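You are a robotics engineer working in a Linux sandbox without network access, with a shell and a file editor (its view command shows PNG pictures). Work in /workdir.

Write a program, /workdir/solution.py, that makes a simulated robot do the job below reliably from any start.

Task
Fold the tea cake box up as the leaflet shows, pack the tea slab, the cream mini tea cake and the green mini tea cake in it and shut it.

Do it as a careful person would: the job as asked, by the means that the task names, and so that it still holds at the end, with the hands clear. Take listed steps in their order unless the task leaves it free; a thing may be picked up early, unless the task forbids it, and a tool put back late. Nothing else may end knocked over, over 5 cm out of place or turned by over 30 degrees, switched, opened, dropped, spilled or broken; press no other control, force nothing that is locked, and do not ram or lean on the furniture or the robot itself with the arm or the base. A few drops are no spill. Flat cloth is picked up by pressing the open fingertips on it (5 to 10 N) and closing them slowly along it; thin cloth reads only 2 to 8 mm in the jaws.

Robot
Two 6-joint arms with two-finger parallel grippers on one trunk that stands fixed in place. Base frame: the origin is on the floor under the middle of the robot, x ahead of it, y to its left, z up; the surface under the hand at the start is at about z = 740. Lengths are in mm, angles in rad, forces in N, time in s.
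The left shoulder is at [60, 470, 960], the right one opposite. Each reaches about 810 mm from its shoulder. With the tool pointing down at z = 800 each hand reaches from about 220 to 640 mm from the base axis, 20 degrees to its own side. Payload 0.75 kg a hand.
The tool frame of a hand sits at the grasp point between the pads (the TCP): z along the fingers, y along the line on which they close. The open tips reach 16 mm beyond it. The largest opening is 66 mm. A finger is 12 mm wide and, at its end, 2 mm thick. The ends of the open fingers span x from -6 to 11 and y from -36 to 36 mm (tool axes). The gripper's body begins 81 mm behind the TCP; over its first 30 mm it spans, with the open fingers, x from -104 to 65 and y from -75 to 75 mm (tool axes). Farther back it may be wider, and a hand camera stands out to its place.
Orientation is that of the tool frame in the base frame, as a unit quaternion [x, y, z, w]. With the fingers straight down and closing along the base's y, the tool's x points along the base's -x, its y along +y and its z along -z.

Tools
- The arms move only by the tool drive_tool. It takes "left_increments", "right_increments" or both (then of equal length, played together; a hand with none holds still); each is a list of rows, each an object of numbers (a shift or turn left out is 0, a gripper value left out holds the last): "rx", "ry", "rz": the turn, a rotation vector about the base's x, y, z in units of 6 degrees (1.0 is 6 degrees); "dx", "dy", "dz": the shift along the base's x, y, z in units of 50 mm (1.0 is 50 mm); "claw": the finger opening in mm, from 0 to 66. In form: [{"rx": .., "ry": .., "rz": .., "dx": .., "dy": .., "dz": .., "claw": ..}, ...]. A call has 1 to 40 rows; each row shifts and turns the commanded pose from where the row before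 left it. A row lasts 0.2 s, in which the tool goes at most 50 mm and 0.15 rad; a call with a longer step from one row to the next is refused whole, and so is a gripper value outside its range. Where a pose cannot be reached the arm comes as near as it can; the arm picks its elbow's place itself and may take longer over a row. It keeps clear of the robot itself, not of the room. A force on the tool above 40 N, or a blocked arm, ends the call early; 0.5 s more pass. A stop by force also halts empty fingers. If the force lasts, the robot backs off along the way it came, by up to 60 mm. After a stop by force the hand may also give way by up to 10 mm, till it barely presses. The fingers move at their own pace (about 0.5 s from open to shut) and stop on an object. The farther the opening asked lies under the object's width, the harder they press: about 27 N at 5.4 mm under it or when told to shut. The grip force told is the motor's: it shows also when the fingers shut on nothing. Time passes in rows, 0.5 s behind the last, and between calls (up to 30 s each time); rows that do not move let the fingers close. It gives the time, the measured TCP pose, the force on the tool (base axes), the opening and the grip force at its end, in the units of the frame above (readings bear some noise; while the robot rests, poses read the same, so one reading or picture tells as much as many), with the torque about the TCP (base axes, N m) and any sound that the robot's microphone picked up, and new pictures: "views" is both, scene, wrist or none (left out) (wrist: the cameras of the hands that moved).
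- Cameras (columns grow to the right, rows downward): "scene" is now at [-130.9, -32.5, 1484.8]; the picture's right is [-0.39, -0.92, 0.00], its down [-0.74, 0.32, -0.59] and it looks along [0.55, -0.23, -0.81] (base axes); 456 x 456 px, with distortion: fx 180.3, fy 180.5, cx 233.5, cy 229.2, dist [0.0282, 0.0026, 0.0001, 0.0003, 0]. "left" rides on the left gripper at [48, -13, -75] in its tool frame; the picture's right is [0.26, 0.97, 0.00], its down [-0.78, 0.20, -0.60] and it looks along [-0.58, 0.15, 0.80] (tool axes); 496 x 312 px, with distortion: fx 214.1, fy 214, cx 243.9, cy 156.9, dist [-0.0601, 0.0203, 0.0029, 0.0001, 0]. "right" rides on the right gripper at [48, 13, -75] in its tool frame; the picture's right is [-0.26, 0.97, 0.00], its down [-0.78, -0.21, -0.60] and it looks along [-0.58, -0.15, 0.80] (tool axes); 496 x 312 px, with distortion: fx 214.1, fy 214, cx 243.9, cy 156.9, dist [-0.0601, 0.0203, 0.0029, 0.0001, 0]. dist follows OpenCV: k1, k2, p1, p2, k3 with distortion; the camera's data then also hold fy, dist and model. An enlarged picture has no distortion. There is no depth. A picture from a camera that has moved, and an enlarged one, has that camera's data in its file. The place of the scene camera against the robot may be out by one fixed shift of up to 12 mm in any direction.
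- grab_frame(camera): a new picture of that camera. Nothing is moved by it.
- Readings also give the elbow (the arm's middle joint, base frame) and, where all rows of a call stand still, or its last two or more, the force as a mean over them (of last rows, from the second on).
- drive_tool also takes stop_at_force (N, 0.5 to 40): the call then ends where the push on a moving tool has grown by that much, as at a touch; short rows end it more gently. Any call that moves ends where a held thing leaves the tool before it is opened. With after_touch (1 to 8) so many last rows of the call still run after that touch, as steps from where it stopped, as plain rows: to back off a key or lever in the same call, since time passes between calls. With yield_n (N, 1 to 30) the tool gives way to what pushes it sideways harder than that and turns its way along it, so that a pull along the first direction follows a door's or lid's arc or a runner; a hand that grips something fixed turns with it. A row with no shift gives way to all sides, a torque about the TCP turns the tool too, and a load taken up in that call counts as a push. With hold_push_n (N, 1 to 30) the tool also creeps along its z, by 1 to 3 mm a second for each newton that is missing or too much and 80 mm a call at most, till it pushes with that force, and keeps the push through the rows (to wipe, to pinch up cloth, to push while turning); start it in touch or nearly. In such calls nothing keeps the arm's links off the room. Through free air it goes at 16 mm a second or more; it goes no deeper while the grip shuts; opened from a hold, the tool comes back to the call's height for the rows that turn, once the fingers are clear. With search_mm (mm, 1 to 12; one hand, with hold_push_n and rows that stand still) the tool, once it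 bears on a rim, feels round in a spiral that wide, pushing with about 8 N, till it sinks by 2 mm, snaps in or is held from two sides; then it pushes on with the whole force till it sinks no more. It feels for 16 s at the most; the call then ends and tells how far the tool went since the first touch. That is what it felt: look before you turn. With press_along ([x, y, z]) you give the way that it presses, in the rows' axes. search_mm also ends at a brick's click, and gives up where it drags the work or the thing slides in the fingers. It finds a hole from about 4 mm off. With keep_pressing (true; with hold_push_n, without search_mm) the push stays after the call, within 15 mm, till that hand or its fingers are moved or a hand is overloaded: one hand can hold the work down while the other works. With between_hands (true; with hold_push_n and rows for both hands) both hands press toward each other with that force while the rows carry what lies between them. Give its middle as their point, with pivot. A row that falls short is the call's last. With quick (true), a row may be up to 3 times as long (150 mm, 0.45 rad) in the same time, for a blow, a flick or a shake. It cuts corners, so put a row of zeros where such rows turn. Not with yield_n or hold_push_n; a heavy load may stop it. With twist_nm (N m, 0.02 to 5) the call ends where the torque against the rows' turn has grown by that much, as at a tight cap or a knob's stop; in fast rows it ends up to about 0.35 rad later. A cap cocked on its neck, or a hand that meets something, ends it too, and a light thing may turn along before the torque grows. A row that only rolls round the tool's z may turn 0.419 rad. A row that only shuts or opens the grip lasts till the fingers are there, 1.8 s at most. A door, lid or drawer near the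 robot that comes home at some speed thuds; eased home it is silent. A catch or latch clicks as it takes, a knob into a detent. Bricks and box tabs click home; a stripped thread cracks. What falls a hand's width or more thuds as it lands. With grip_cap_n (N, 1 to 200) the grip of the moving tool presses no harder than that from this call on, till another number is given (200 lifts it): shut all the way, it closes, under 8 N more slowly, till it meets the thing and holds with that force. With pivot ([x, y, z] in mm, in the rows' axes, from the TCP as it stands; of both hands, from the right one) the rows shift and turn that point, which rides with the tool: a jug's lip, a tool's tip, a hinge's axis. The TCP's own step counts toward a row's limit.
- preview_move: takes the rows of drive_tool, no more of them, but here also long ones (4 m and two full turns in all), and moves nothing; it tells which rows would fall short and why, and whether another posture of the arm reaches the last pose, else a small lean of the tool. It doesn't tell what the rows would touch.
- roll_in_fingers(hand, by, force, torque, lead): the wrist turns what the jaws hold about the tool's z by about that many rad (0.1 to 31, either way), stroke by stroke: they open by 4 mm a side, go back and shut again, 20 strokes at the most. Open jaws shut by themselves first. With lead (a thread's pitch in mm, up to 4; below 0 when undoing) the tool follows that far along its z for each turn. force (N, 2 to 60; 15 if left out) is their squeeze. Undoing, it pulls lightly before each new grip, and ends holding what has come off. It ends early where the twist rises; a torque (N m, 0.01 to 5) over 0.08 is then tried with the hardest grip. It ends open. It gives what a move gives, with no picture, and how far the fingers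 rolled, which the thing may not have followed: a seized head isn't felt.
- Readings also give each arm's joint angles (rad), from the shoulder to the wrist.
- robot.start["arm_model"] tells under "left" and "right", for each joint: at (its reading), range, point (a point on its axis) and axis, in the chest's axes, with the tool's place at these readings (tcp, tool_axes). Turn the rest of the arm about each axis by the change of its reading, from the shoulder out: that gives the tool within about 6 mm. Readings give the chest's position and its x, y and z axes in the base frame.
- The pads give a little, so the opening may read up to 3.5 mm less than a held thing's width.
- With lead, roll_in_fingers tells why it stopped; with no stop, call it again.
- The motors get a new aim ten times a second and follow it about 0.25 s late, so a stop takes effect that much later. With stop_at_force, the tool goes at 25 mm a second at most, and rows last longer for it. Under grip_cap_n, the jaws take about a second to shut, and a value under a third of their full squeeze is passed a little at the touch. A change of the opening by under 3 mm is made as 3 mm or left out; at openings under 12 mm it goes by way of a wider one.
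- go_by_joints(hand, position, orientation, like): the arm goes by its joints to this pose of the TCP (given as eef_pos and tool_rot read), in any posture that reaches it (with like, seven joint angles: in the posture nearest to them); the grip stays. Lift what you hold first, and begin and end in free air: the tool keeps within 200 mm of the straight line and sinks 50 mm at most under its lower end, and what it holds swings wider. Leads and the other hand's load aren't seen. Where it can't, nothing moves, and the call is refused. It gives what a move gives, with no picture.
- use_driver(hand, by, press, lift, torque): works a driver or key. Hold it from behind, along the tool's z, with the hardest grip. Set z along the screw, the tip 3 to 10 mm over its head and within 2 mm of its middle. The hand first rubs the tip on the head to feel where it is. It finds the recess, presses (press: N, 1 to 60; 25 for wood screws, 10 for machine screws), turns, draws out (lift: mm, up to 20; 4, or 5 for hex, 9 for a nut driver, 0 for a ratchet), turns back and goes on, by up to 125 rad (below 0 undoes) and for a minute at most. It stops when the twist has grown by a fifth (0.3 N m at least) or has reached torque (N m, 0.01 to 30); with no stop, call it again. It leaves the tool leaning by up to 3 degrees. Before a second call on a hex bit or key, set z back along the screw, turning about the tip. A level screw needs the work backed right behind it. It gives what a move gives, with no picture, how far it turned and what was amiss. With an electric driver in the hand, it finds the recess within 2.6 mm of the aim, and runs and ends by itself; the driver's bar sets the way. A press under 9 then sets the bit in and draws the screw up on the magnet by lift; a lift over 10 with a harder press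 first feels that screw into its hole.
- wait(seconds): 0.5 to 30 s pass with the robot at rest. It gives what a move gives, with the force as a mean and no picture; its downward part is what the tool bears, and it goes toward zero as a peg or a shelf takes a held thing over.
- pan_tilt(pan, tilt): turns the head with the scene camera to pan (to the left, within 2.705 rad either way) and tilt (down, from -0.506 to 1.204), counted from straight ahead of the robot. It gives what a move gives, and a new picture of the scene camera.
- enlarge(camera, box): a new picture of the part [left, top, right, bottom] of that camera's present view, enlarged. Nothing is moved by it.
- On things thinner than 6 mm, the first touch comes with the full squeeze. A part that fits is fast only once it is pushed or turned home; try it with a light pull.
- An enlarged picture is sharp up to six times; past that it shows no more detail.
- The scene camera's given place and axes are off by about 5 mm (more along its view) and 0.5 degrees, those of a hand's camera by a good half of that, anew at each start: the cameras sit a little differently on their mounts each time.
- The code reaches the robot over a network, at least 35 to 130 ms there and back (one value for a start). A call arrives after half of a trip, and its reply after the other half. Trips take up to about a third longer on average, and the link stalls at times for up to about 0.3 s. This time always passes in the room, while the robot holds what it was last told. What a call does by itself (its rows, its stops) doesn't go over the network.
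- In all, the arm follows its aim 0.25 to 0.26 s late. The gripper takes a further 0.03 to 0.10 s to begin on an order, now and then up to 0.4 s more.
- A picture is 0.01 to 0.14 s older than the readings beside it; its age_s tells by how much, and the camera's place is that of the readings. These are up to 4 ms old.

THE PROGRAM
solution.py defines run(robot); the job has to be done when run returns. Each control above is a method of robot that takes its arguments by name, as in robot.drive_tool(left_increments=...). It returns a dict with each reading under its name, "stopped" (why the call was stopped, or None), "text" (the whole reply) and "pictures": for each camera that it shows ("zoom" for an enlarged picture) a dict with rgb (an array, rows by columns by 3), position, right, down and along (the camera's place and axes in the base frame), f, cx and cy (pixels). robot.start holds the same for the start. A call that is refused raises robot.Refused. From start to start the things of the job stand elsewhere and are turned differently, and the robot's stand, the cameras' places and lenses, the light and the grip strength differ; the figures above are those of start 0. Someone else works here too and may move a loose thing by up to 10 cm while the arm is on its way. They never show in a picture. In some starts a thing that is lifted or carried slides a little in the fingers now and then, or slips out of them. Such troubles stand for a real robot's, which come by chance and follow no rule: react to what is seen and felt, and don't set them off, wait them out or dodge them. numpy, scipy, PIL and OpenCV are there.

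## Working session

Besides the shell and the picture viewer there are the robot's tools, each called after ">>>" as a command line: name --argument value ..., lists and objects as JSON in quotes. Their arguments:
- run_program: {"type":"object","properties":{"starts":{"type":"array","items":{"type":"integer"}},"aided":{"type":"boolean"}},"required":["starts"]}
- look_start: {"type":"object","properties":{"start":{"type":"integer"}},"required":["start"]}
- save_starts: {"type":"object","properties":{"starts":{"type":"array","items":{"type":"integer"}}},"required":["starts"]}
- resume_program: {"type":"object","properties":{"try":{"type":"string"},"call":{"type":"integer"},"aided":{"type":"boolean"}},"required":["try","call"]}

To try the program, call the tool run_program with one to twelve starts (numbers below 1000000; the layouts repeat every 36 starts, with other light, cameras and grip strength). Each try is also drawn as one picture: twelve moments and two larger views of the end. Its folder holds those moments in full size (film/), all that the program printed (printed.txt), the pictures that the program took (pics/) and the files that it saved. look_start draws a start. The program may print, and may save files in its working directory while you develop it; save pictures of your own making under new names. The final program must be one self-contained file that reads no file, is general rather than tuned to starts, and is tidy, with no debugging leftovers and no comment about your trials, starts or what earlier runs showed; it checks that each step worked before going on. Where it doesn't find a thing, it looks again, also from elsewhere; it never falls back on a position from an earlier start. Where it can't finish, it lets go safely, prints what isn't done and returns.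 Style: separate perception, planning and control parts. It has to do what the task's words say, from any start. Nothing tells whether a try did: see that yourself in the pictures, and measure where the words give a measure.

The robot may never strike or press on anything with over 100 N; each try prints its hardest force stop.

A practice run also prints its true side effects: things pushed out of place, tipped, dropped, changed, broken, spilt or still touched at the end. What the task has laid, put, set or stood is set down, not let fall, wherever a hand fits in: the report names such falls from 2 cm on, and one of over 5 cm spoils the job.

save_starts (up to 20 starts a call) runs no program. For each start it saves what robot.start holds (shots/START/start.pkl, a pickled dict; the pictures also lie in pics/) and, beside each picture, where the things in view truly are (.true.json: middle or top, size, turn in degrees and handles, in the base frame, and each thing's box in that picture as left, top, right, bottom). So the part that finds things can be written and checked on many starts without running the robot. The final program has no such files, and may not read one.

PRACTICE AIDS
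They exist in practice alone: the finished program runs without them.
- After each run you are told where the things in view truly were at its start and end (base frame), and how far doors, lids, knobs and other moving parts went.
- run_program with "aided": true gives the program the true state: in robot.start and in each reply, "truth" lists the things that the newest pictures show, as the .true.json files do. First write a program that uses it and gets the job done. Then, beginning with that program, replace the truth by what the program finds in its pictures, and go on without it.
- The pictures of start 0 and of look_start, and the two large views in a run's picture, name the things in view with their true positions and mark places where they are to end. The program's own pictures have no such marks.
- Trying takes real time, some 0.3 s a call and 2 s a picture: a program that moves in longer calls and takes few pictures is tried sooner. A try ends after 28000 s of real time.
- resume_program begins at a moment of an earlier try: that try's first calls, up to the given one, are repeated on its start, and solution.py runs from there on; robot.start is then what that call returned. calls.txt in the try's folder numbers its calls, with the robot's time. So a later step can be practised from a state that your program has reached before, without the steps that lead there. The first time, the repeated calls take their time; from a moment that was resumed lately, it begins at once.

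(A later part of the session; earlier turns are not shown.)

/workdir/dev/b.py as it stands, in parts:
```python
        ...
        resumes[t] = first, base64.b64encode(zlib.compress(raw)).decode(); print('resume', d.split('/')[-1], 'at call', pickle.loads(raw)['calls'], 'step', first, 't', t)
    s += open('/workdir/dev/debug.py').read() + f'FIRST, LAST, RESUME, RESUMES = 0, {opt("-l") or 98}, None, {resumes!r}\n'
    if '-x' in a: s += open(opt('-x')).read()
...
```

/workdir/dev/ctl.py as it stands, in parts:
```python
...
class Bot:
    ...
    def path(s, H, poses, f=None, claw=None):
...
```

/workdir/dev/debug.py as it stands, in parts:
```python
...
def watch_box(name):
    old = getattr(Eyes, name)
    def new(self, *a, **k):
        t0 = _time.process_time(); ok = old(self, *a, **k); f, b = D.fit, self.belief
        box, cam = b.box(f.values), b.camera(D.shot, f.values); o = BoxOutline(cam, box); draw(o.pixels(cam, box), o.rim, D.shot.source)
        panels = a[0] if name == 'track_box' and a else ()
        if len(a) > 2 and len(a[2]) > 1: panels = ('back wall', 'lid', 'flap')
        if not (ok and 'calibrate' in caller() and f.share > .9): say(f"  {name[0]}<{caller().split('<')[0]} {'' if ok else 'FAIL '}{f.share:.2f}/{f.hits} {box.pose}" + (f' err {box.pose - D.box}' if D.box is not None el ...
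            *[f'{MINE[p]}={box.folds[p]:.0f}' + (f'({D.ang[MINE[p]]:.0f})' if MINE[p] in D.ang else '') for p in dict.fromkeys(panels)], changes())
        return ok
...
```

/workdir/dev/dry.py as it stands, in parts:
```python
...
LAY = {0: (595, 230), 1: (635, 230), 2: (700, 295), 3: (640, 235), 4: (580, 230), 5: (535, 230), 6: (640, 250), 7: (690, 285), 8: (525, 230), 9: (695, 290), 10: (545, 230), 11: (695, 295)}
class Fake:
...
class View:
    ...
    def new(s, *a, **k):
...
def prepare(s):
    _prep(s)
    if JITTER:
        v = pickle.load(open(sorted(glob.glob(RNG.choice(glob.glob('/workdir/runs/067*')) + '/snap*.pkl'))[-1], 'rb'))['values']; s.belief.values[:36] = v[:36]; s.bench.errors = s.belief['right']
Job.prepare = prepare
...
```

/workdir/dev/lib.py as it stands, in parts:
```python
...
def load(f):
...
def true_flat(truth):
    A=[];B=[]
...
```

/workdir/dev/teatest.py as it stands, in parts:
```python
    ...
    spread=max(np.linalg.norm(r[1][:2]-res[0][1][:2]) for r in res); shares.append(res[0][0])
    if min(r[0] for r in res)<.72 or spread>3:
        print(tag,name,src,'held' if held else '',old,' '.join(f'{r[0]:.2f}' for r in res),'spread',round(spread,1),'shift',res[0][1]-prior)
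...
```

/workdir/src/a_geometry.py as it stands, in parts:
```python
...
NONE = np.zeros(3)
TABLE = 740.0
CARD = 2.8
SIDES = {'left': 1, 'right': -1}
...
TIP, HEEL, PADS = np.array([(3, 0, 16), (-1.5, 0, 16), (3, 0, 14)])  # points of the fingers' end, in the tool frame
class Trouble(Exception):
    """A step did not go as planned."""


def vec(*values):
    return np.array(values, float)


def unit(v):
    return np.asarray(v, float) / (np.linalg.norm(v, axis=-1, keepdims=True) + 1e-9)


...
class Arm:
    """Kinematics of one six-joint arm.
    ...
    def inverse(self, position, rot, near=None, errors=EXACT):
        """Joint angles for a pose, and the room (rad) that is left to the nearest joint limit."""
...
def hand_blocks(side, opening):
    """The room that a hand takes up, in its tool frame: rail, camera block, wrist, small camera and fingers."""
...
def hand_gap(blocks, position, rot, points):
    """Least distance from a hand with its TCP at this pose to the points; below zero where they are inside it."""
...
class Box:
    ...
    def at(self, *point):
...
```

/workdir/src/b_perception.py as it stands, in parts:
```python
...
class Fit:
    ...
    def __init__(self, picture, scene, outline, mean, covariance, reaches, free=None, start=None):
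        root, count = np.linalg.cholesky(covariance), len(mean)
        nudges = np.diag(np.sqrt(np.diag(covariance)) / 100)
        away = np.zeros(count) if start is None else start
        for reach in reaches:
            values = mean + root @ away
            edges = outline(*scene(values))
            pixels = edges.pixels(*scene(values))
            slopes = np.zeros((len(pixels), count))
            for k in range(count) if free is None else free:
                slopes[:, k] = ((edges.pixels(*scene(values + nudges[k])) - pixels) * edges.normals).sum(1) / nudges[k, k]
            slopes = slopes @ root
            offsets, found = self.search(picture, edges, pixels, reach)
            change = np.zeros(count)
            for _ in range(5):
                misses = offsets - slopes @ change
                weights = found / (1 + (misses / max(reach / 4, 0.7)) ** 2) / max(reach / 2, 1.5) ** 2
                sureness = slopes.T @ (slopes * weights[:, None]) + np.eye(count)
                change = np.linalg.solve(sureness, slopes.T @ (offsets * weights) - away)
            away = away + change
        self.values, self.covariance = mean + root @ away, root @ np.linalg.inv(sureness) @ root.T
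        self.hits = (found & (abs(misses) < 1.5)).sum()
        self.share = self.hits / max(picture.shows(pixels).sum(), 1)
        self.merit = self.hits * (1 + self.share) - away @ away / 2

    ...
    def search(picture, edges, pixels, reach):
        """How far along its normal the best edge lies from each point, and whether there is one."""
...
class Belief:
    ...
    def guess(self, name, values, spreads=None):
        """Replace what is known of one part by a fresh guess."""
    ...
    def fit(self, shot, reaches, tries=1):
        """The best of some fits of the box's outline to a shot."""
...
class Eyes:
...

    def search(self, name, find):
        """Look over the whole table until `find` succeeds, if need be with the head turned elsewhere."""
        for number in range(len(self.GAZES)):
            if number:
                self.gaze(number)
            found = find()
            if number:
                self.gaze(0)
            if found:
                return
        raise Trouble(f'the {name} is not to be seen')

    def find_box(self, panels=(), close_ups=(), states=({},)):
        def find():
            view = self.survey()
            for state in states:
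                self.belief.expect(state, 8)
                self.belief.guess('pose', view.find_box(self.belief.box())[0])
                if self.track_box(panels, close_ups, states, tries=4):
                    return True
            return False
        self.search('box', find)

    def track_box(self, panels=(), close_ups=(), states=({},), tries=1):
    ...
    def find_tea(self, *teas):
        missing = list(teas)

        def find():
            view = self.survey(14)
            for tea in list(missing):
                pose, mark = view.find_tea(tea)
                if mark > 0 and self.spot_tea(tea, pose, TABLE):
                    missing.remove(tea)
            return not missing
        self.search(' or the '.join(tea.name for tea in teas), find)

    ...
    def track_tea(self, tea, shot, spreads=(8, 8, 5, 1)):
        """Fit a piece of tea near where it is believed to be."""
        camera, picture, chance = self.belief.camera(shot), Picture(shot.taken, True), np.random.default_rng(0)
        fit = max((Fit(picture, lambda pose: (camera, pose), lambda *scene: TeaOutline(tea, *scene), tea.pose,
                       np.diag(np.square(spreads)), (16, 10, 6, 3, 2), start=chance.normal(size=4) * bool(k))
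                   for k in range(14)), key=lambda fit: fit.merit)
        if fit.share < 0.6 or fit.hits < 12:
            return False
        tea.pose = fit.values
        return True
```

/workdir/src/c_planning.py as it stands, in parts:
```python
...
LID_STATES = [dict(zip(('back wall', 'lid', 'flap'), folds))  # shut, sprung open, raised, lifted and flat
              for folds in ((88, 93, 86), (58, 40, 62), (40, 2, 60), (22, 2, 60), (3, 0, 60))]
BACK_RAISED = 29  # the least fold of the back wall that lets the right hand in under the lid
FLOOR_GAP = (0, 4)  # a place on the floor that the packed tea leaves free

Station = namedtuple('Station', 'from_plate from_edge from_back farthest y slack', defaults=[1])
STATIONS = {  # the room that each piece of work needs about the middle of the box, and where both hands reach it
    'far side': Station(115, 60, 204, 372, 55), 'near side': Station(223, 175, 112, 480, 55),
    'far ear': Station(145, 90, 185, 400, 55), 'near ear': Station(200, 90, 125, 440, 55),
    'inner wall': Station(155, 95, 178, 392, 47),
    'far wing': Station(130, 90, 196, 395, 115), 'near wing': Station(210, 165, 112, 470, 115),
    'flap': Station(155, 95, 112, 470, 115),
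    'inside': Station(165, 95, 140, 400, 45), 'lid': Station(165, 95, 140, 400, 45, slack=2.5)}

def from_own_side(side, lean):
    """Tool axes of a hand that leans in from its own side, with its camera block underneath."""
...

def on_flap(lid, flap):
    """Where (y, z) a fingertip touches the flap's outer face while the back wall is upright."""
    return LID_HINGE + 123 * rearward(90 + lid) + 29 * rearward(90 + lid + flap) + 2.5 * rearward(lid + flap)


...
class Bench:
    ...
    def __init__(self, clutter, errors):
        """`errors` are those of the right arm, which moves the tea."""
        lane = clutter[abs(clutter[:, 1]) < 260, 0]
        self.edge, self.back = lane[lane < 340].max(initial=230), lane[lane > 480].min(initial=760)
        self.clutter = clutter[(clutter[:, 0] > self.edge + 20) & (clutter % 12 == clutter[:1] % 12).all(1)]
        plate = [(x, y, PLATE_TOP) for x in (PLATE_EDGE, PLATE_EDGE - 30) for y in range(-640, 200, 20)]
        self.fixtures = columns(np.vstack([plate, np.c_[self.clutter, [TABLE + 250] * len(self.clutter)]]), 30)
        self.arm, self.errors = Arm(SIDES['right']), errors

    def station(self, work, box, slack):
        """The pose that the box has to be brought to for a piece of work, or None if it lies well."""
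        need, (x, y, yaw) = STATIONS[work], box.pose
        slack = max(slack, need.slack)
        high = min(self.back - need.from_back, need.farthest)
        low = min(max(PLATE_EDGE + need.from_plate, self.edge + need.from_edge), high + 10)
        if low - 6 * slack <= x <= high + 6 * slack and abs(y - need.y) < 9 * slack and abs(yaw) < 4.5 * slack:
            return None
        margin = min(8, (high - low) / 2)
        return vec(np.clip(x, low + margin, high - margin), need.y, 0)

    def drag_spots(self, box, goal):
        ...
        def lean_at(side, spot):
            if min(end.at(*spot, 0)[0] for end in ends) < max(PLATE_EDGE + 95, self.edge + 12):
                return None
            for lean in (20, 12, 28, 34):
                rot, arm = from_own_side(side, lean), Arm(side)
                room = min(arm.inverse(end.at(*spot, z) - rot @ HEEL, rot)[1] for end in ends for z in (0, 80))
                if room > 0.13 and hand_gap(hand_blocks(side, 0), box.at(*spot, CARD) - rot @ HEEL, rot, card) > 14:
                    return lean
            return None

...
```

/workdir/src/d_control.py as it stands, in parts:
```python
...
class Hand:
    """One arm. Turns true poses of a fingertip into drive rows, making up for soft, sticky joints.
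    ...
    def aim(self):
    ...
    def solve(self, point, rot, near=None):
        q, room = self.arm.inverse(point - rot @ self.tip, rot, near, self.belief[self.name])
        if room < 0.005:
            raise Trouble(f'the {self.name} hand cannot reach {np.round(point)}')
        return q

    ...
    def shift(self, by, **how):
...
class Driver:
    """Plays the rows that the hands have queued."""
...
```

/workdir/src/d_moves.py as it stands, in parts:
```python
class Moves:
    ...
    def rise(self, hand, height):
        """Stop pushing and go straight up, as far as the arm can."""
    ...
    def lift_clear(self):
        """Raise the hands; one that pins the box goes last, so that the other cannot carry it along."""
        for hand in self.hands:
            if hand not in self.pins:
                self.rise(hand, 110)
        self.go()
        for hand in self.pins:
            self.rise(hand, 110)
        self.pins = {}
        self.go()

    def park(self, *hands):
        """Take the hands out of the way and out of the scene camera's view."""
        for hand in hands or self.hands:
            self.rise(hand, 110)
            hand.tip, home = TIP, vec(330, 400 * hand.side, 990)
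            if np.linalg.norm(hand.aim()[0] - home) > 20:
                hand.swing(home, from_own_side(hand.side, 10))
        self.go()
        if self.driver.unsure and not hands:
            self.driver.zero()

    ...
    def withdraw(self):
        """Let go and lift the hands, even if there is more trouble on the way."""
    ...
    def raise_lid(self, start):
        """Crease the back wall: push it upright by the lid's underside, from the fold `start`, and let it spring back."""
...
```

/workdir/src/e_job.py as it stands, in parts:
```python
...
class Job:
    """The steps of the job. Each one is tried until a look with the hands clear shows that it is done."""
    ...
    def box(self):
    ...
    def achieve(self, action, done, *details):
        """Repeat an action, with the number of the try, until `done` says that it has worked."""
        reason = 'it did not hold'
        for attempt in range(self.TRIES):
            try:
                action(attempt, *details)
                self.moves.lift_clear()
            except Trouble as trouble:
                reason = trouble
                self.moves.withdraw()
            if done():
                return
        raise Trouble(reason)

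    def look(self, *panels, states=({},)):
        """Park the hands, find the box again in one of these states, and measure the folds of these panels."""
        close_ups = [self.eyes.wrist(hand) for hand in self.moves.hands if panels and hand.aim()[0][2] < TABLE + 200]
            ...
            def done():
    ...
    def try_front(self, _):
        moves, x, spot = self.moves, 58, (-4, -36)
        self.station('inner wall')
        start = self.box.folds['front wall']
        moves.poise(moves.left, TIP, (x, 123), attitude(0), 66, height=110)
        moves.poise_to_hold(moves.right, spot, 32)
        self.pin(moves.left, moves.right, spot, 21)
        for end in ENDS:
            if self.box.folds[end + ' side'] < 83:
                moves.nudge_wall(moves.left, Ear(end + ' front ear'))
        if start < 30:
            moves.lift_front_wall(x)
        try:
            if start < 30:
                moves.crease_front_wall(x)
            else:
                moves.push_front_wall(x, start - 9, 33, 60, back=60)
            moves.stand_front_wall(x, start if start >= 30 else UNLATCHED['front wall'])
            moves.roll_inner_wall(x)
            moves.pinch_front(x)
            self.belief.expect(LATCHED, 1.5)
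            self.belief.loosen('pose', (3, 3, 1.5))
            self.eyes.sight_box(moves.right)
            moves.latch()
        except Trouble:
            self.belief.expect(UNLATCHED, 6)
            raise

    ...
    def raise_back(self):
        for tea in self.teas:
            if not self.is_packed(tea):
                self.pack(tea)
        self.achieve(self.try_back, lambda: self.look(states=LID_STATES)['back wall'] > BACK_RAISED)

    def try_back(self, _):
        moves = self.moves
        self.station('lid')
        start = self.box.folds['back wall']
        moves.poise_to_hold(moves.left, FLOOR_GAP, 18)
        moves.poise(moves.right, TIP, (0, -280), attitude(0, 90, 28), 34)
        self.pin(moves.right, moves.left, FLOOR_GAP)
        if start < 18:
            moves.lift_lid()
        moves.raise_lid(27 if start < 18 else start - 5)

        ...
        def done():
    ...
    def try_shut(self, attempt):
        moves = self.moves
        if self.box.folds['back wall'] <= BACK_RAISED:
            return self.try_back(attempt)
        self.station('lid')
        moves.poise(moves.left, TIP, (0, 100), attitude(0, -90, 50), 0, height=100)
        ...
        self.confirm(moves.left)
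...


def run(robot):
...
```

```bash
cd /workdir; cat > dev/reach.py <<'EOF'
# least joint room of each step with the box at the far/left corner of what its station accepts
import sys; sys.argv = sys.argv[:1]; sys.path.insert(0, '/workdir/dev')
import dry; from dry import *
from lib import *
rooms = {}
def solve(self, point, rot, near=None):
    q, room = self.arm.inverse(point - rot @ self.tip, rot, near, self.belief[self.name]); k = (dry.F.k, self.name[0])
    if dry.F.k and room < rooms.get(k, (9,))[0]: rooms[k] = room, CASE, int(np.argmin(np.minimum(q - Arm.LIMITS[:, 0], Arm.LIMITS[:, 1] - q))) + 1, sys._getframe(3).f_code.co_name
    return q
Hand.solve = solve; Driver.go = dry._go
def station(self, work):
    need = STATIONS[work]; s = need.slack
    self.belief.guess('pose', vec(need.farthest + 6 * s, need.y + 9 * s * CASE[0], 4.5 * s * CASE[1]))
Job.station = station; Job.pack = Job.is_packed = lambda *a: True
for CASE in itertools.product((1, -1), (1, -1)):
    F = dry.F = Fake(2); F.back, F.edge = LAY[2]; F.pose = true_flat(F.truth); F.pics = 0; F.warn = []; F.moves = []; F.seen = 0
    F.teas = [vec(400, -440, 0, TABLE), vec(500, -440, 0, TABLE), vec(450, -340, 0, TABLE)]; run(F)
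for k, v in sorted(rooms.items()):
    if v[0] < .1: print(k, f'{v[0]:.3f}', *v[1:])
EOF
python3 dev/reach.py; python3 - <<'EOF'
import sys; sys.path.insert(0,'/workdir/dev')
from lib import *
for d in sorted(glob.glob('/workdir/runs/070*')):
    v=pickle.load(open(sorted(glob.glob(d+'/snap*.pkl'))[-1],'rb'))['values']; out=[]
    for side,e,p,rot in ((-1,v[18:36],vec(491,48,766),from_own_side(-1,34)),(-1,v[18:36],vec(540,-70,749),from_own_side(-1,24)),(1,v[:18],vec(520,90,740),from_own_side(1,24))):
        a=Arm(side); out.append(a.inverse(p-rot@TIP,rot,None,e)[1]-a.inverse(p-rot@TIP,rot)[1])
    print(d[-7:], np.round(out,3))
EOF
```

```text
The box is folded, packed and shut.
The box is folded, packed and shut.
The box is folded, packed and shut.
The box is folded, packed and shut.
(3, 'r') -0.118 (1, 1) 2 jaws_at
(5, 'r') 0.010 (1, -1) 2 try_ear
(7, 'r') 0.046 (1, -1) 2 shift
(9, 'r') 0.050 (1, -1) 2 rise
(10, 'r') -0.077 (1, 1) 2 bite
(11, 'l') 0.032 (-1, 1) 2 shift
(12, 'l') -0.057 (-1, 1) 2 shift
(16, 'r') -0.075 (1, 1) 2 try_back
start12 [-0. -0.  0.]
start13 [0. 0. 0.]
start14 [ 0.  0. -0.]
start15 [-0. -0. -0.]
start16 [-0. -0. -0.]
_start2 [-0. -0. -0.]
_start3 [-0. -0. -0.]
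_start4 [ 0.  0. -0.]
start44 [-0. -0.  0.]
_start6 [ 0.  0. -0.]
_start7 [-0. -0.  0.]
_start9 [-0. -0. -0.]
```

```bash
cd /workdir; python3 - <<'EOF'
import sys; sys.path.insert(0,'/workdir/dev'); from sub import sub
sub('src/c_planning.py',
("""    'far ear': Station(145, 90, 185, 400, 55), 'near ear': Station(200, 90, 125, 440, 55),
    'inner wall': Station(155, 95, 178, 392, 47),
    'far wing': Station(130, 90, 196, 395, 115), 'near wing': Station(210, 165, 112, 470, 115),
    'flap': Station(155, 95, 112, 470, 115),
    'inside': Station(165, 95, 140, 400, 45), 'lid': Station(165, 95, 140, 400, 45, slack=2.5)}""",
"""    'far ear': Station(145, 80, 190, 388, 40), 'near ear': Station(206, 90, 125, 435, 45),
    'inner wall': Station(155, 85, 178, 392, 47),
    'far wing': Station(130, 80, 196, 385, 95), 'near wing': Station(210, 165, 112, 470, 128),
    'flap': Station(155, 95, 112, 470, 128),
    'inside': Station(165, 85, 140, 392, 42), 'lid': Station(165, 85, 140, 388, 42, slack=2.2)}"""),
("for y in range(-640, 200, 20)]", "for y in range(-640, 641, 20)]"),
("""        need, (x, y, yaw) = STATIONS[work], box.pose
""", """        need, (x, y, yaw) = STATIONS[work], box.pose - self.closer
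"""),
("        return vec(np.clip(x, low + margin, high - margin), need.y, 0)", "        return vec(np.clip(x, low + margin, high - margin), need.y, 0) + self.closer"),
("""        self.arm, self.errors = Arm(SIDES['right']), errors
""", """        self.arm, self.errors = Arm(SIDES['right']), errors
        self.closer = NONE  # how far the stations are shifted toward an arm that has fallen short
"""),
("""                room = min(arm.inverse(end.at(*spot, z) - rot @ HEEL, rot)[1] for end in ends for z in (0, 80))
                if room > 0.13 and hand_gap(hand_blocks(side, 0), box.at(*spot, CARD) - rot @ HEEL, rot, card) > 14:
                    return lean
""", """                places = [end.at(*spot, z) - rot @ HEEL for end in ends for z in (CARD, 80)]
                if (min(arm.inverse(place, rot)[1] for place in places) > 0.13
                        and hand_gap(hand_blocks(side, 0), places[0], rot, card) > 14
                        and min(hand_gap(hand_blocks(side, 0), place, rot, self.fixtures) for place in places) > 10):
                    return lean
"""),
("BACK_RAISED = 29  # the least fold of the back wall that lets the right hand in under the lid\n", ""),
("def on_flap(lid, flap):", '''def is_raised(folds):
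    """Whether the back wall is creased far enough for the right hand to get in under the lid."""
    return folds['back wall'] + min(folds['lid'], 24) / 2 > 31


def on_flap(lid, flap):'''))
sub('src/a_geometry.py', ('''    """A step did not go as planned."""
''', '''    """A step did not go as planned."""


class OutOfReach(Trouble):
    """An arm is too short for a pose; `way` is the level direction from there to its shoulder."""

    def __init__(self, name, way):
        super().__init__(f'the {name} hand cannot reach its work')
        self.way = unit(vec(*way[:2], 0))
'''))
sub('src/d_control.py', ("            raise Trouble(f'the {self.name} hand cannot reach {np.round(point)}')", "            raise OutOfReach(self.name, self.arm.shoulder - point)"))
sub('src/e_job.py', ("self.look(states=LID_STATES)['back wall'] > BACK_RAISED)", "is_raised(self.look(states=LID_STATES)))"),
 ("if self.box.folds['back wall'] <= BACK_RAISED:", "if not is_raised(self.box.folds):"),
 ("moves.raise_lid(27 if start < 18 else start - 5)", "moves.raise_lid(max(20, start - 5))"),
 ("""        reason = 'it did not hold'
""", """        reason, self.bench.closer = 'it did not hold', NONE
"""),
 ("""                self.moves.withdraw()
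            if done():
                return
""", """                self.moves.withdraw()
                if isinstance(trouble, OutOfReach):
                    self.bench.closer = self.bench.closer + 10 * trouble.way
            if done():
                self.bench.closer = NONE
                return
"""))
sub('src/e_job.py', ("reason, self.bench.closer = 'it did not hold', NONE", "reason = 'it did not hold'"))
sub('src/b_perception.py', ("self.hits = (found & (abs(misses) < 1.5)).sum()", "self.hits = (found & (abs(misses) < 0.75 * reach)).sum()"),
 ("(16, 10, 6, 3, 2), start=chance", "(16, 10, 6, 4, 3.5), start=chance"),
 ("""        self.search(' or the '.join(tea.name for tea in teas), find)""", """        if not self.search(find):
            raise Trouble(f'the {missing[0].name} is not to be seen')"""),
 ("""    def search(self, name, find):""", """    def search(self, find):"""),
 ("""            if found:
                return
        raise Trouble(f'the {name} is not to be seen')
""", """            if found:
                return True
        return False
"""),
 ("""        self.search('box', find)
""", """        if not self.search(find):
            raise Trouble('the box is not to be seen')
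"""))
EOF
python3 dev/reach.py; python3 dev/teaset.py 070; sed -i 's/<.72 or spread>3/<.8 or spread>3/' dev/teatest.py; timeout 560 python3 dev/teatest.py
```

```text
The box is folded, packed and shut.
The box is folded, packed and shut.
The box is folded, packed and shut.
The box is folded, packed and shut.
(3, 'r') 0.073 (1, 1) 2 jaws_at
(7, 'r') 0.046 (1, -1) 2 shift
(9, 'r') 0.050 (1, -1) 2 rise
(10, 'r') 0.082 (1, 1) 2 bite
(11, 'l') 0.087 (-1, 1) 2 shift
(12, 'l') 0.021 (-1, 1) 2 shift
(16, 'r') -0.075 (1, 1) 2 try_back
222
(900, 1500, 3)
start12:40 tea slab scene  0.62 0.84 0.85 0.77 spread 0.5 shift [ 0.1  0.1 -0.  -0.7]
start12:328 tea slab scene  0.62 0.82 0.93 0.79 spread 0.6 shift [-0.4  0.1  0.  -0.7]
start13:36 tea slab scene  0.61 0.83 0.79 0.89 spread 0.3 shift [ 2.5 -1.9 -0.9 -0.7]
start13:40 tea slab scene  0.56 0.78 0.66 0.80 spread 1.5 shift [ 0.3  0.1  0.1 -0.7]
start13:47 cream cake right  1.0 1.00 1.00 0.17 spread 27.4 shift [0.6 0.  0.1 0.5]
start14:41 tea slab scene  0.56 0.80 0.79 0.91 spread 0.8 shift [ 2.5 -1.2  1.7 -0.6]
_start3:134 tea slab scene  0.65 0.79 0.83 0.80 spread 0.9 shift [-0.5  0.3 -0.1 -0.6]
_start3:197 tea slab scene  0.63 0.80 0.78 0.77 spread 1.3 shift [-2.2  0.8 -0.4 -0.6]
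_start3:280 tea slab scene  0.65 0.79 0.79 0.78 spread 0.8 shift [-1.6  0.7 -0.5 -0.6]
_start3:305 tea slab scene  0.66 0.78 0.78 0.78 spread 0.3 shift [ 0.   0.5  0.  -0.6]
_start3:349 tea slab scene  0.62 0.78 0.71 0.79 spread 0.9 shift [-0.3  0.   0.  -0.6]
_start3:364 tea slab scene  0.63 0.82 0.78 0.84 spread 0.5 shift [-1.1 -0.2 -0.3 -0.6]
_start3:387 cream cake right  0.06 0.06 0.08 0.08 spread 1.7 shift [ 8.7  2.9 -0.1  0. ]
_start3:393 cream cake scene  0.06 0.09 0.07 0.07 spread 8.4 shift [ 9.9  5.6 -0.1  0.1]
_start3:428 green cake right held 1.0 1.00 0.94 1.00 spread 6.9 shift [ 1.   1.7 -0.   3.7]
_start4:36 tea slab scene  0.6 0.79 0.79 0.79 spread 0.5 shift [ 1.3 -3.  -0.7 -0.6]
_start4:41 tea slab scene  0.62 0.78 0.73 0.77 spread 1.4 shift [ 1.9  0.4  0.7 -0.5]
_start4:44 tea slab scene  0.73 0.80 0.80 0.79 spread 0.4 shift [-3.7 -0.2 -0.  -0.7]
_start4:91 tea slab scene  0.76 0.79 0.79 0.84 spread 0.9 shift [-0.   0.1  0.3 -0.7]
_start4:119 tea slab scene  0.73 0.79 0.82 0.80 spread 1.1 shift [ 0.1 -0.1  0.1 -0.6]
_start4:182 tea slab scene  0.7 0.80 0.80 0.76 spread 0.8 shift [-0.6  0.1  0.2 -0.7]
_start4:290 tea slab scene  0.71 0.79 0.84 0.78 spread 1.5 shift [-0.   0.5  0.2 -0.6]
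_start4:345 tea slab scene  0.7 0.79 0.79 0.79 spread 0.9 shift [-0.1 -0.2  0.1 -0.6]
_start4:348 tea slab right  1.0 1.00 0.81 1.00 spread 3.3 shift [ 1.6 -1.1 -1.6 -1.3]
_start6:390 tea slab right  0.23 0.22 0.28 0.28 spread 18.0 shift [ 4.2  1.  -0.7  0. ]
_start6:397 tea slab scene  0.17 0.18 0.21 0.17 spread 8.2 shift [  7.6 -15.5   0.2   0.2]
222 mean share 0.9395513792486175 old 0.8486036036036035 0.4696573466510028
```

View /tmp/a.png

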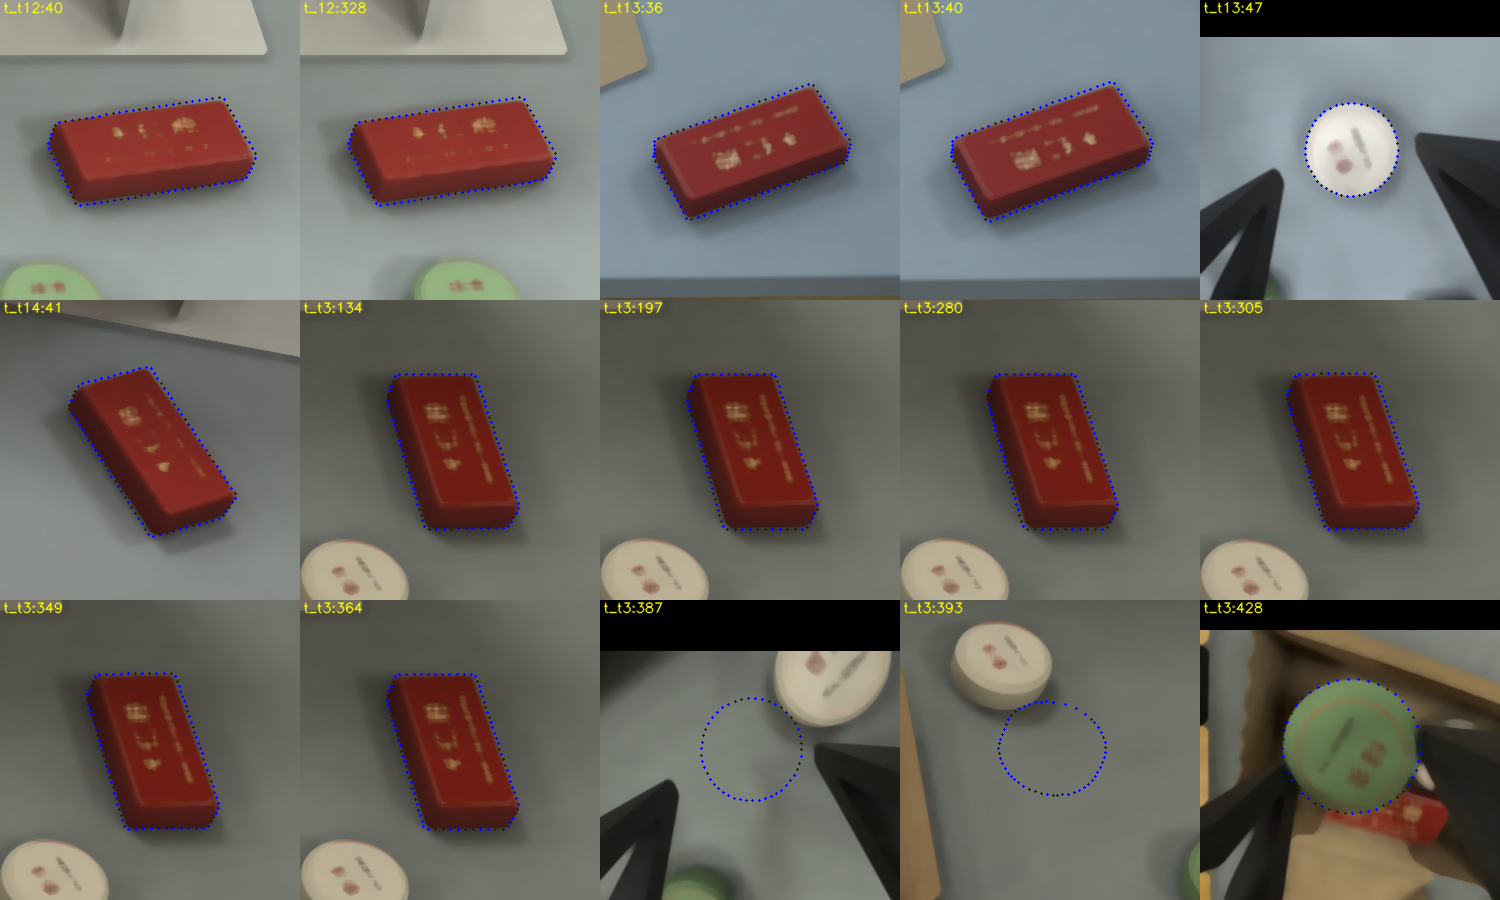

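```bash
cd /workdir; python3 - <<'EOF'
import sys; sys.path.insert(0,'/workdir/dev'); from sub import sub
sub('src/c_planning.py', ("""'lid': Station(165, 85, 140, 388, 42, slack=2.2)}""", """'back wall': Station(165, 85, 140, 388, 42, slack=1.7),
    'lid': Station(165, 85, 140, 392, 42, slack=3.5)}"""))
sub('src/e_job.py', ("""        self.station('lid')
        start = self.box.folds['back wall']""", """        self.station('back wall')
        start = self.box.folds['back wall']"""))
sub('src/b_perception.py', ("        if fit.share < 0.6 or fit.hits < 12:", "        if fit.share < 0.5 or fit.hits < 12:"))
sub('dev/debug.py', ("    def new(self, *a, **k):\n        t0", "    def new(self, *a, **k):\n        t0"))
EOF
python3 dev/reach.py | tail -n +5; sed -i "s#/workdir/runs/067\*#/workdir/runs/070*#" dev/dry.py; (python3 dev/dry.py 8 2 -j | cut -c1-1200 > /tmp/d1.txt &  python3 dev/dry.py 5 11 -j | cut -c1-1200 > /tmp/d2.txt; wait); cat /tmp/d1.txt /tmp/d2.txt | sed -E 's/7:[a-z_<]+ hands=-?[0-9]+( room=[0-9]+)?; //g'
```

```text
(3, 'r') 0.073 (1, 1) 2 jaws_at
(7, 'r') 0.046 (1, -1) 2 shift
(9, 'r') 0.050 (1, -1) 2 rise
(10, 'r') 0.082 (1, 1) 2 bite
(11, 'l') 0.087 (-1, 1) 2 shift
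(12, 'l') 0.021 (-1, 1) 2 shift
(16, 'r') 0.004 (1, 1) 2 try_back
== layout 8 [343. 135.  -1.]
The box is folded, packed and shut.
   calls 291 pics 118 time 873 [[316, 55, 0], [412, 55, 0], [412, 55, 0], [334, 40, 0], [397, 45, 0], [345, 47, 0], [345, 47, 0], [324, 95, 0], [403, 128, 0], [380, 42, 0]]
    1:touch_down<pry stand=8; 1:bite<pry stand=8; 1:bite<push_over stand=8; 1:push_over<try_fold hands=11; 1:push_over<try_fold hands=12; 2:touch_down<pry plate=3; 2:bite<pry plate=3; 2:pry<try_fold plate=6; 2:bite<push_over plate=3; 2:push_over<try_fold plate=6; 4:swing_ear<try_ear stand=8; 6:swing_ear<try_ear plate=9; 7:touch_down<pry hands=14 stand=9; 7:bite<pry hands=6 stand=9; 7:pry<try_fold hands=0 stand=10; 7:lift_clear<fold hands=2 stand=9; 9:nudge_wall<try_front hands=9 plate=9; 9:crease_front_wall<try_front stand=5; 9:stand_front_wall<try_front stand=5; 9:roll_inner_wall<try_front hands=10; 9:roll_inner_wall<try_front hands=3; 9:roll_inner_wall<try_front hands=1; 9:roll_inner_wall<try_front hands=0; 9:grip<pinch_front hands=1; 9:grip<pinch_front hands=12; 9:pinch_front<try_front hands=5; 9:lift_clear<build_front hands=13; 9:lift_clear<build_front hands=14; 9:park<look hands=-1; 11:touch_down<pry plate=-6; 11:bite<pry plate=-6; 11:pry<try_fold plate=2; 11:pry<try_fold plate=6; 11:
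== layout 2 [490.9 215.7 -14.6]
The box is folded, packed and shut.
   calls 307 pics 126 time 919 [[364, 55, 0], [474, 55, 0], [474, 55, 0], [474, 55, 0], [474, 55, 0], [380, 40, 0], [399, 45, 0], [384, 47, 0], [378, 95, 0], [378, 95, 0], [378, 95, 0], [464, 128, 0], [464, 128, 0], [384, 42, 0]]
    1:push_over<try_fold hands=11; 1:push_over<try_fold hands=12; 9:nudge_wall<try_front hands=9; 9:roll_inner_wall<try_front hands=10; 9:roll_inner_wall<try_front hands=3; 9:roll_inner_wall<try_front hands=1; 9:grip<pinch_front hands=1; 9:grip<pinch_front hands=11; 9:pinch_front<try_front hands=5; 9:lift_clear<build_front hands=13; 9:lift_clear<build_front hands=14; 9:park<look hands=-1; 11:push_over<try_fold hands=7; 12:pin<try_fold room=2; 12:bite<pry room=2; 12:bite<push_over room=2; 12:push_over<try_fold hands=6 room=2; 12:lift_clear<fold room=4; 17:tip_lid<try_shut card=-14
== layout 5 [393.7 103.8  -2.9]
The box is folded, packed and shut.
   calls 272 pics 110 time 823 [[324, 55, 0], [416, 55, 0], [338, 40, 0], [399, 45, 0], [350, 47, 0], [332, 95, 0], [403, 128, 0], [384, 42, 0]]
    1:touch_down<pry stand=10; 1:bite<pry stand=10; 1:bite<push_over stand=10; 1:push_over<try_fold hands=11; 1:push_over<try_fold hands=12; 2:touch_down<pry plate=9; 2:bite<pry plate=9; 2:bite<push_over plate=9; 9:nudge_wall<try_front hands=5 plate=2; 9:roll_inner_wall<try_front hands=15; 9:roll_inner_wall<try_front hands=8; 9:roll_inner_wall<try_front hands=3; 9:roll_inner_wall<try_front hands=-1; 9:grip<pinch_front hands=-0; 9:pinch_front<try_front hands=7; 9:lift_clear<build_front hands=12; 9:lift_clear<build_front hands=13; 9:park<look hands=4; 10:confirm<pin stand=-4; 10:pin<try_fold stand=-4; 10:touch_down<pry stand=-17; 10:bite<pry stand=-17; 10:pry<try_fold stand=-9; 10:pry<try_fold stand=-2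; 10:pry<try_fold stand=-0; 10:bite<push_over stand=-17; 10:push_over<try_fold stand=-8; 11:touch_down<pry plate=6; 11:bite<pry plate=6; 11:bite<push_over plate=5; 11:push_over<try_fold hands=8; 12:push_over<try_fold hands=5; 17:tip_lid<try_sh
== layout 11 [443.9 121.5 -19.1]
The box is folded, packed and shut.
   calls 311 pics 128 time 942 [[364, 55, 0], [474, 55, 0], [380, 40, 0], [399, 45, 0], [384, 47, 0], [384, 47, 0], [384, 47, 0], [378, 95, 0], [378, 95, 0], [378, 95, 0], [464, 128, 0], [464, 128, 0], [464, 128, 0], [384, 42, 0], [384, 42, 0]]
    9:roll_inner_wall<try_front hands=14; 9:roll_inner_wall<try_front hands=9; 9:roll_inner_wall<try_front hands=6; 9:grip<pinch_front hands=11; 9:lift_clear<build_front hands=13; 9:lift_clear<build_front hands=12; 9:park<look hands=13; 17:tip_lid<try_shut card=-14; 17:tuck_flap<try_shut card=7; 17:tuck_flap<try_shut card=8
```

```bash
cd /workdir; python3 - <<'EOF'
import sys; sys.path.insert(0,'/workdir/dev'); from sub import sub
sub('src/c_planning.py', ("'near side': Station(223,", "'near side': Station(227,"),
 ("'far wing': Station(130, 80, 196, 385, 95), 'near wing': Station(210,", "'far wing': Station(130, 80, 206, 385, 95), 'near wing': Station(220,"),
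 ("'flap': Station(155, 95, 112, 470, 128)", "'flap': Station(155, 95, 112, 464, 128)"),
 ("388, 42, slack=1.7)", "388, 42, slack=1.6)"))
sub('src/e_job.py', ("self.moves, 58, (-4, -36)", "self.moves, 58, (-12, -36)"))
sub('src/d_moves.py', ('''        for hand in hands or self.hands:
            self.rise(hand, 110)
''', '''        close = np.linalg.norm(self.left.aim()[0] - self.right.aim()[0]) < 200
        for hand in hands or self.hands:
            self.rise(hand, 110)
            if close and hand is self.right:
                hand.shift(NONE, rows=4)
'''))
EOF
grep -n "\.park(" src/*.py; (python3 dev/dry.py 8 -j | cut -c1-2500 > /tmp/d1.txt &  python3 dev/dry.py 5 -j | cut -c1-2500 > /tmp/d2.txt; wait); cat /tmp/d1.txt /tmp/d2.txt | sed -E 's/7:[a-z_<]+ hands=-?[0-9]+( [a-z]+=[0-9]+)?; //g'
```

```text
src/e_job.py:58:        self.moves.park()
src/e_job.py:83:        self.moves.park()
src/e_job.py:313:                job.moves.park()
== layout 8 [343. 135.  -1.]
The box is folded, packed and shut.
   calls 288 pics 116 time 884 [[316, 55, 0], [414, 55, 0], [334, 40, 0], [397, 45, 0], [345, 47, 0], [318, 95, 0], [410, 128, 0], [410, 128, 0], [380, 42, 0]]
    1:set_down<carry J5=8; 1:lift_clear<clear_lane J5=6; 1:park<look J5=8; 1:confirm<pin stand=3; 1:pin<try_fold stand=3; 1:touch_down<pry stand=-9; 1:bite<pry stand=-9; 1:pry<try_fold stand=-1; 1:pry<try_fold stand=7; 1:pry<try_fold stand=9; 1:bite<push_over stand=-9; 1:push_over<try_fold hands=12 stand=-0; 1:push_over<try_fold hands=12; 2:touch_down<pry plate=5; 2:bite<pry plate=5; 2:bite<push_over plate=5; 9:nudge_wall<try_front plate=-0; 9:roll_inner_wall<try_front hands=13; 9:roll_inner_wall<try_front hands=11; 9:roll_inner_wall<try_front hands=10; 9:grip<pinch_front hands=11; 9:pinch_front<try_front hands=7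; 9:lift_clear<build_front hands=10; 10:touch_down<pry stand=5; 10:bite<pry stand=5; 10:bite<push_over stand=5; 11:touch_down<pry plate=6; 11:bite<pry plate=6; 11:bite<push_over plate=5; 11:push_over<try_fold hands=10; 12:push_over<try_fold hands=9; 17:tip_lid<try_shut card=-12; 17:tuck_flap<try_shut card=8
== layout 5 [393.7 103.8  -2.9]
The box is folded, packed and shut.
   calls 271 pics 110 time 820 [[324, 55, 0], [418, 55, 0], [338, 40, 0], [399, 45, 0], [350, 47, 0], [322, 95, 0], [413, 128, 0], [384, 42, 0]]
    1:confirm<pin stand=5; 1:pin<try_fold stand=5; 1:touch_down<pry stand=-7; 1:bite<pry stand=-7; 1:pry<try_fold stand=1; 1:pry<try_fold stand=9; 1:bite<push_over stand=-7; 1:push_over<try_fold hands=12 stand=2; 1:push_over<try_fold hands=12; 2:touch_down<pry plate=9; 2:bite<pry plate=9; 2:bite<push_over plate=9; 9:nudge_wall<try_front plate=5; 9:roll_inner_wall<try_front hands=13; 9:roll_inner_wall<try_front hands=11; 9:roll_inner_wall<try_front hands=10; 9:grip<pinch_front hands=11; 9:pinch_front<try_front hands=7; 9:lift_clear<build_front hands=10; 11:push_over<try_fold hands=9; 12:push_over<try_fold hands=8; 17:tip_lid<try_shut card=-12; 17:tuck_flap<try_shut card=8
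```

```bash
cd /workdir; python3 - <<'EOF'
import sys; sys.path.insert(0,'/workdir/dev'); from sub import sub
sub('src/c_planning.py', ("'far side': Station(115, 60, 204,", "'far side': Station(115, 60, 214,"), ("'inner wall': Station(155,", "'inner wall': Station(162,"))
sub('src/d_moves.py', ("def park(self, *hands):", "def park(self):"), ("        for hand in hands or self.hands:\n", "        for hand in self.hands:\n"), ("if self.driver.unsure and not hands:", "if self.driver.unsure:"))
EOF
python3 dev/dry.py 10 | cut -c1-300; python3 dev/b.py; rm -rf /tmp/src_071; cp -r src /tmp/src_071
```

```text
== layout 10 [324.9 215.8  15. ]
The box is folded, packed and shut.
   calls 296 pics 118 time 881 [[325, 55, 0], [420, 55, 0], [350, 40, 0], [399, 45, 0], [362, 47, 0], [334, 95, 0], [413, 128, 0], [384, 42, 0]]
    7:bite<pry hands=8; 7:pry<try_fold hands=8; 7:pry<try_fold hands=12; 7:pry<try_fold hands=13; 7:pry<try_fold hands=14; 7:pry<try_fold hands=9; 7:pry<try_fold hands=6; 7:pry<try_fold hands=3; 7:lift_clear<fold hands=8; 9:lift_clear<build_front hands=15; 17:tip_lid<try_shut card=-13
```

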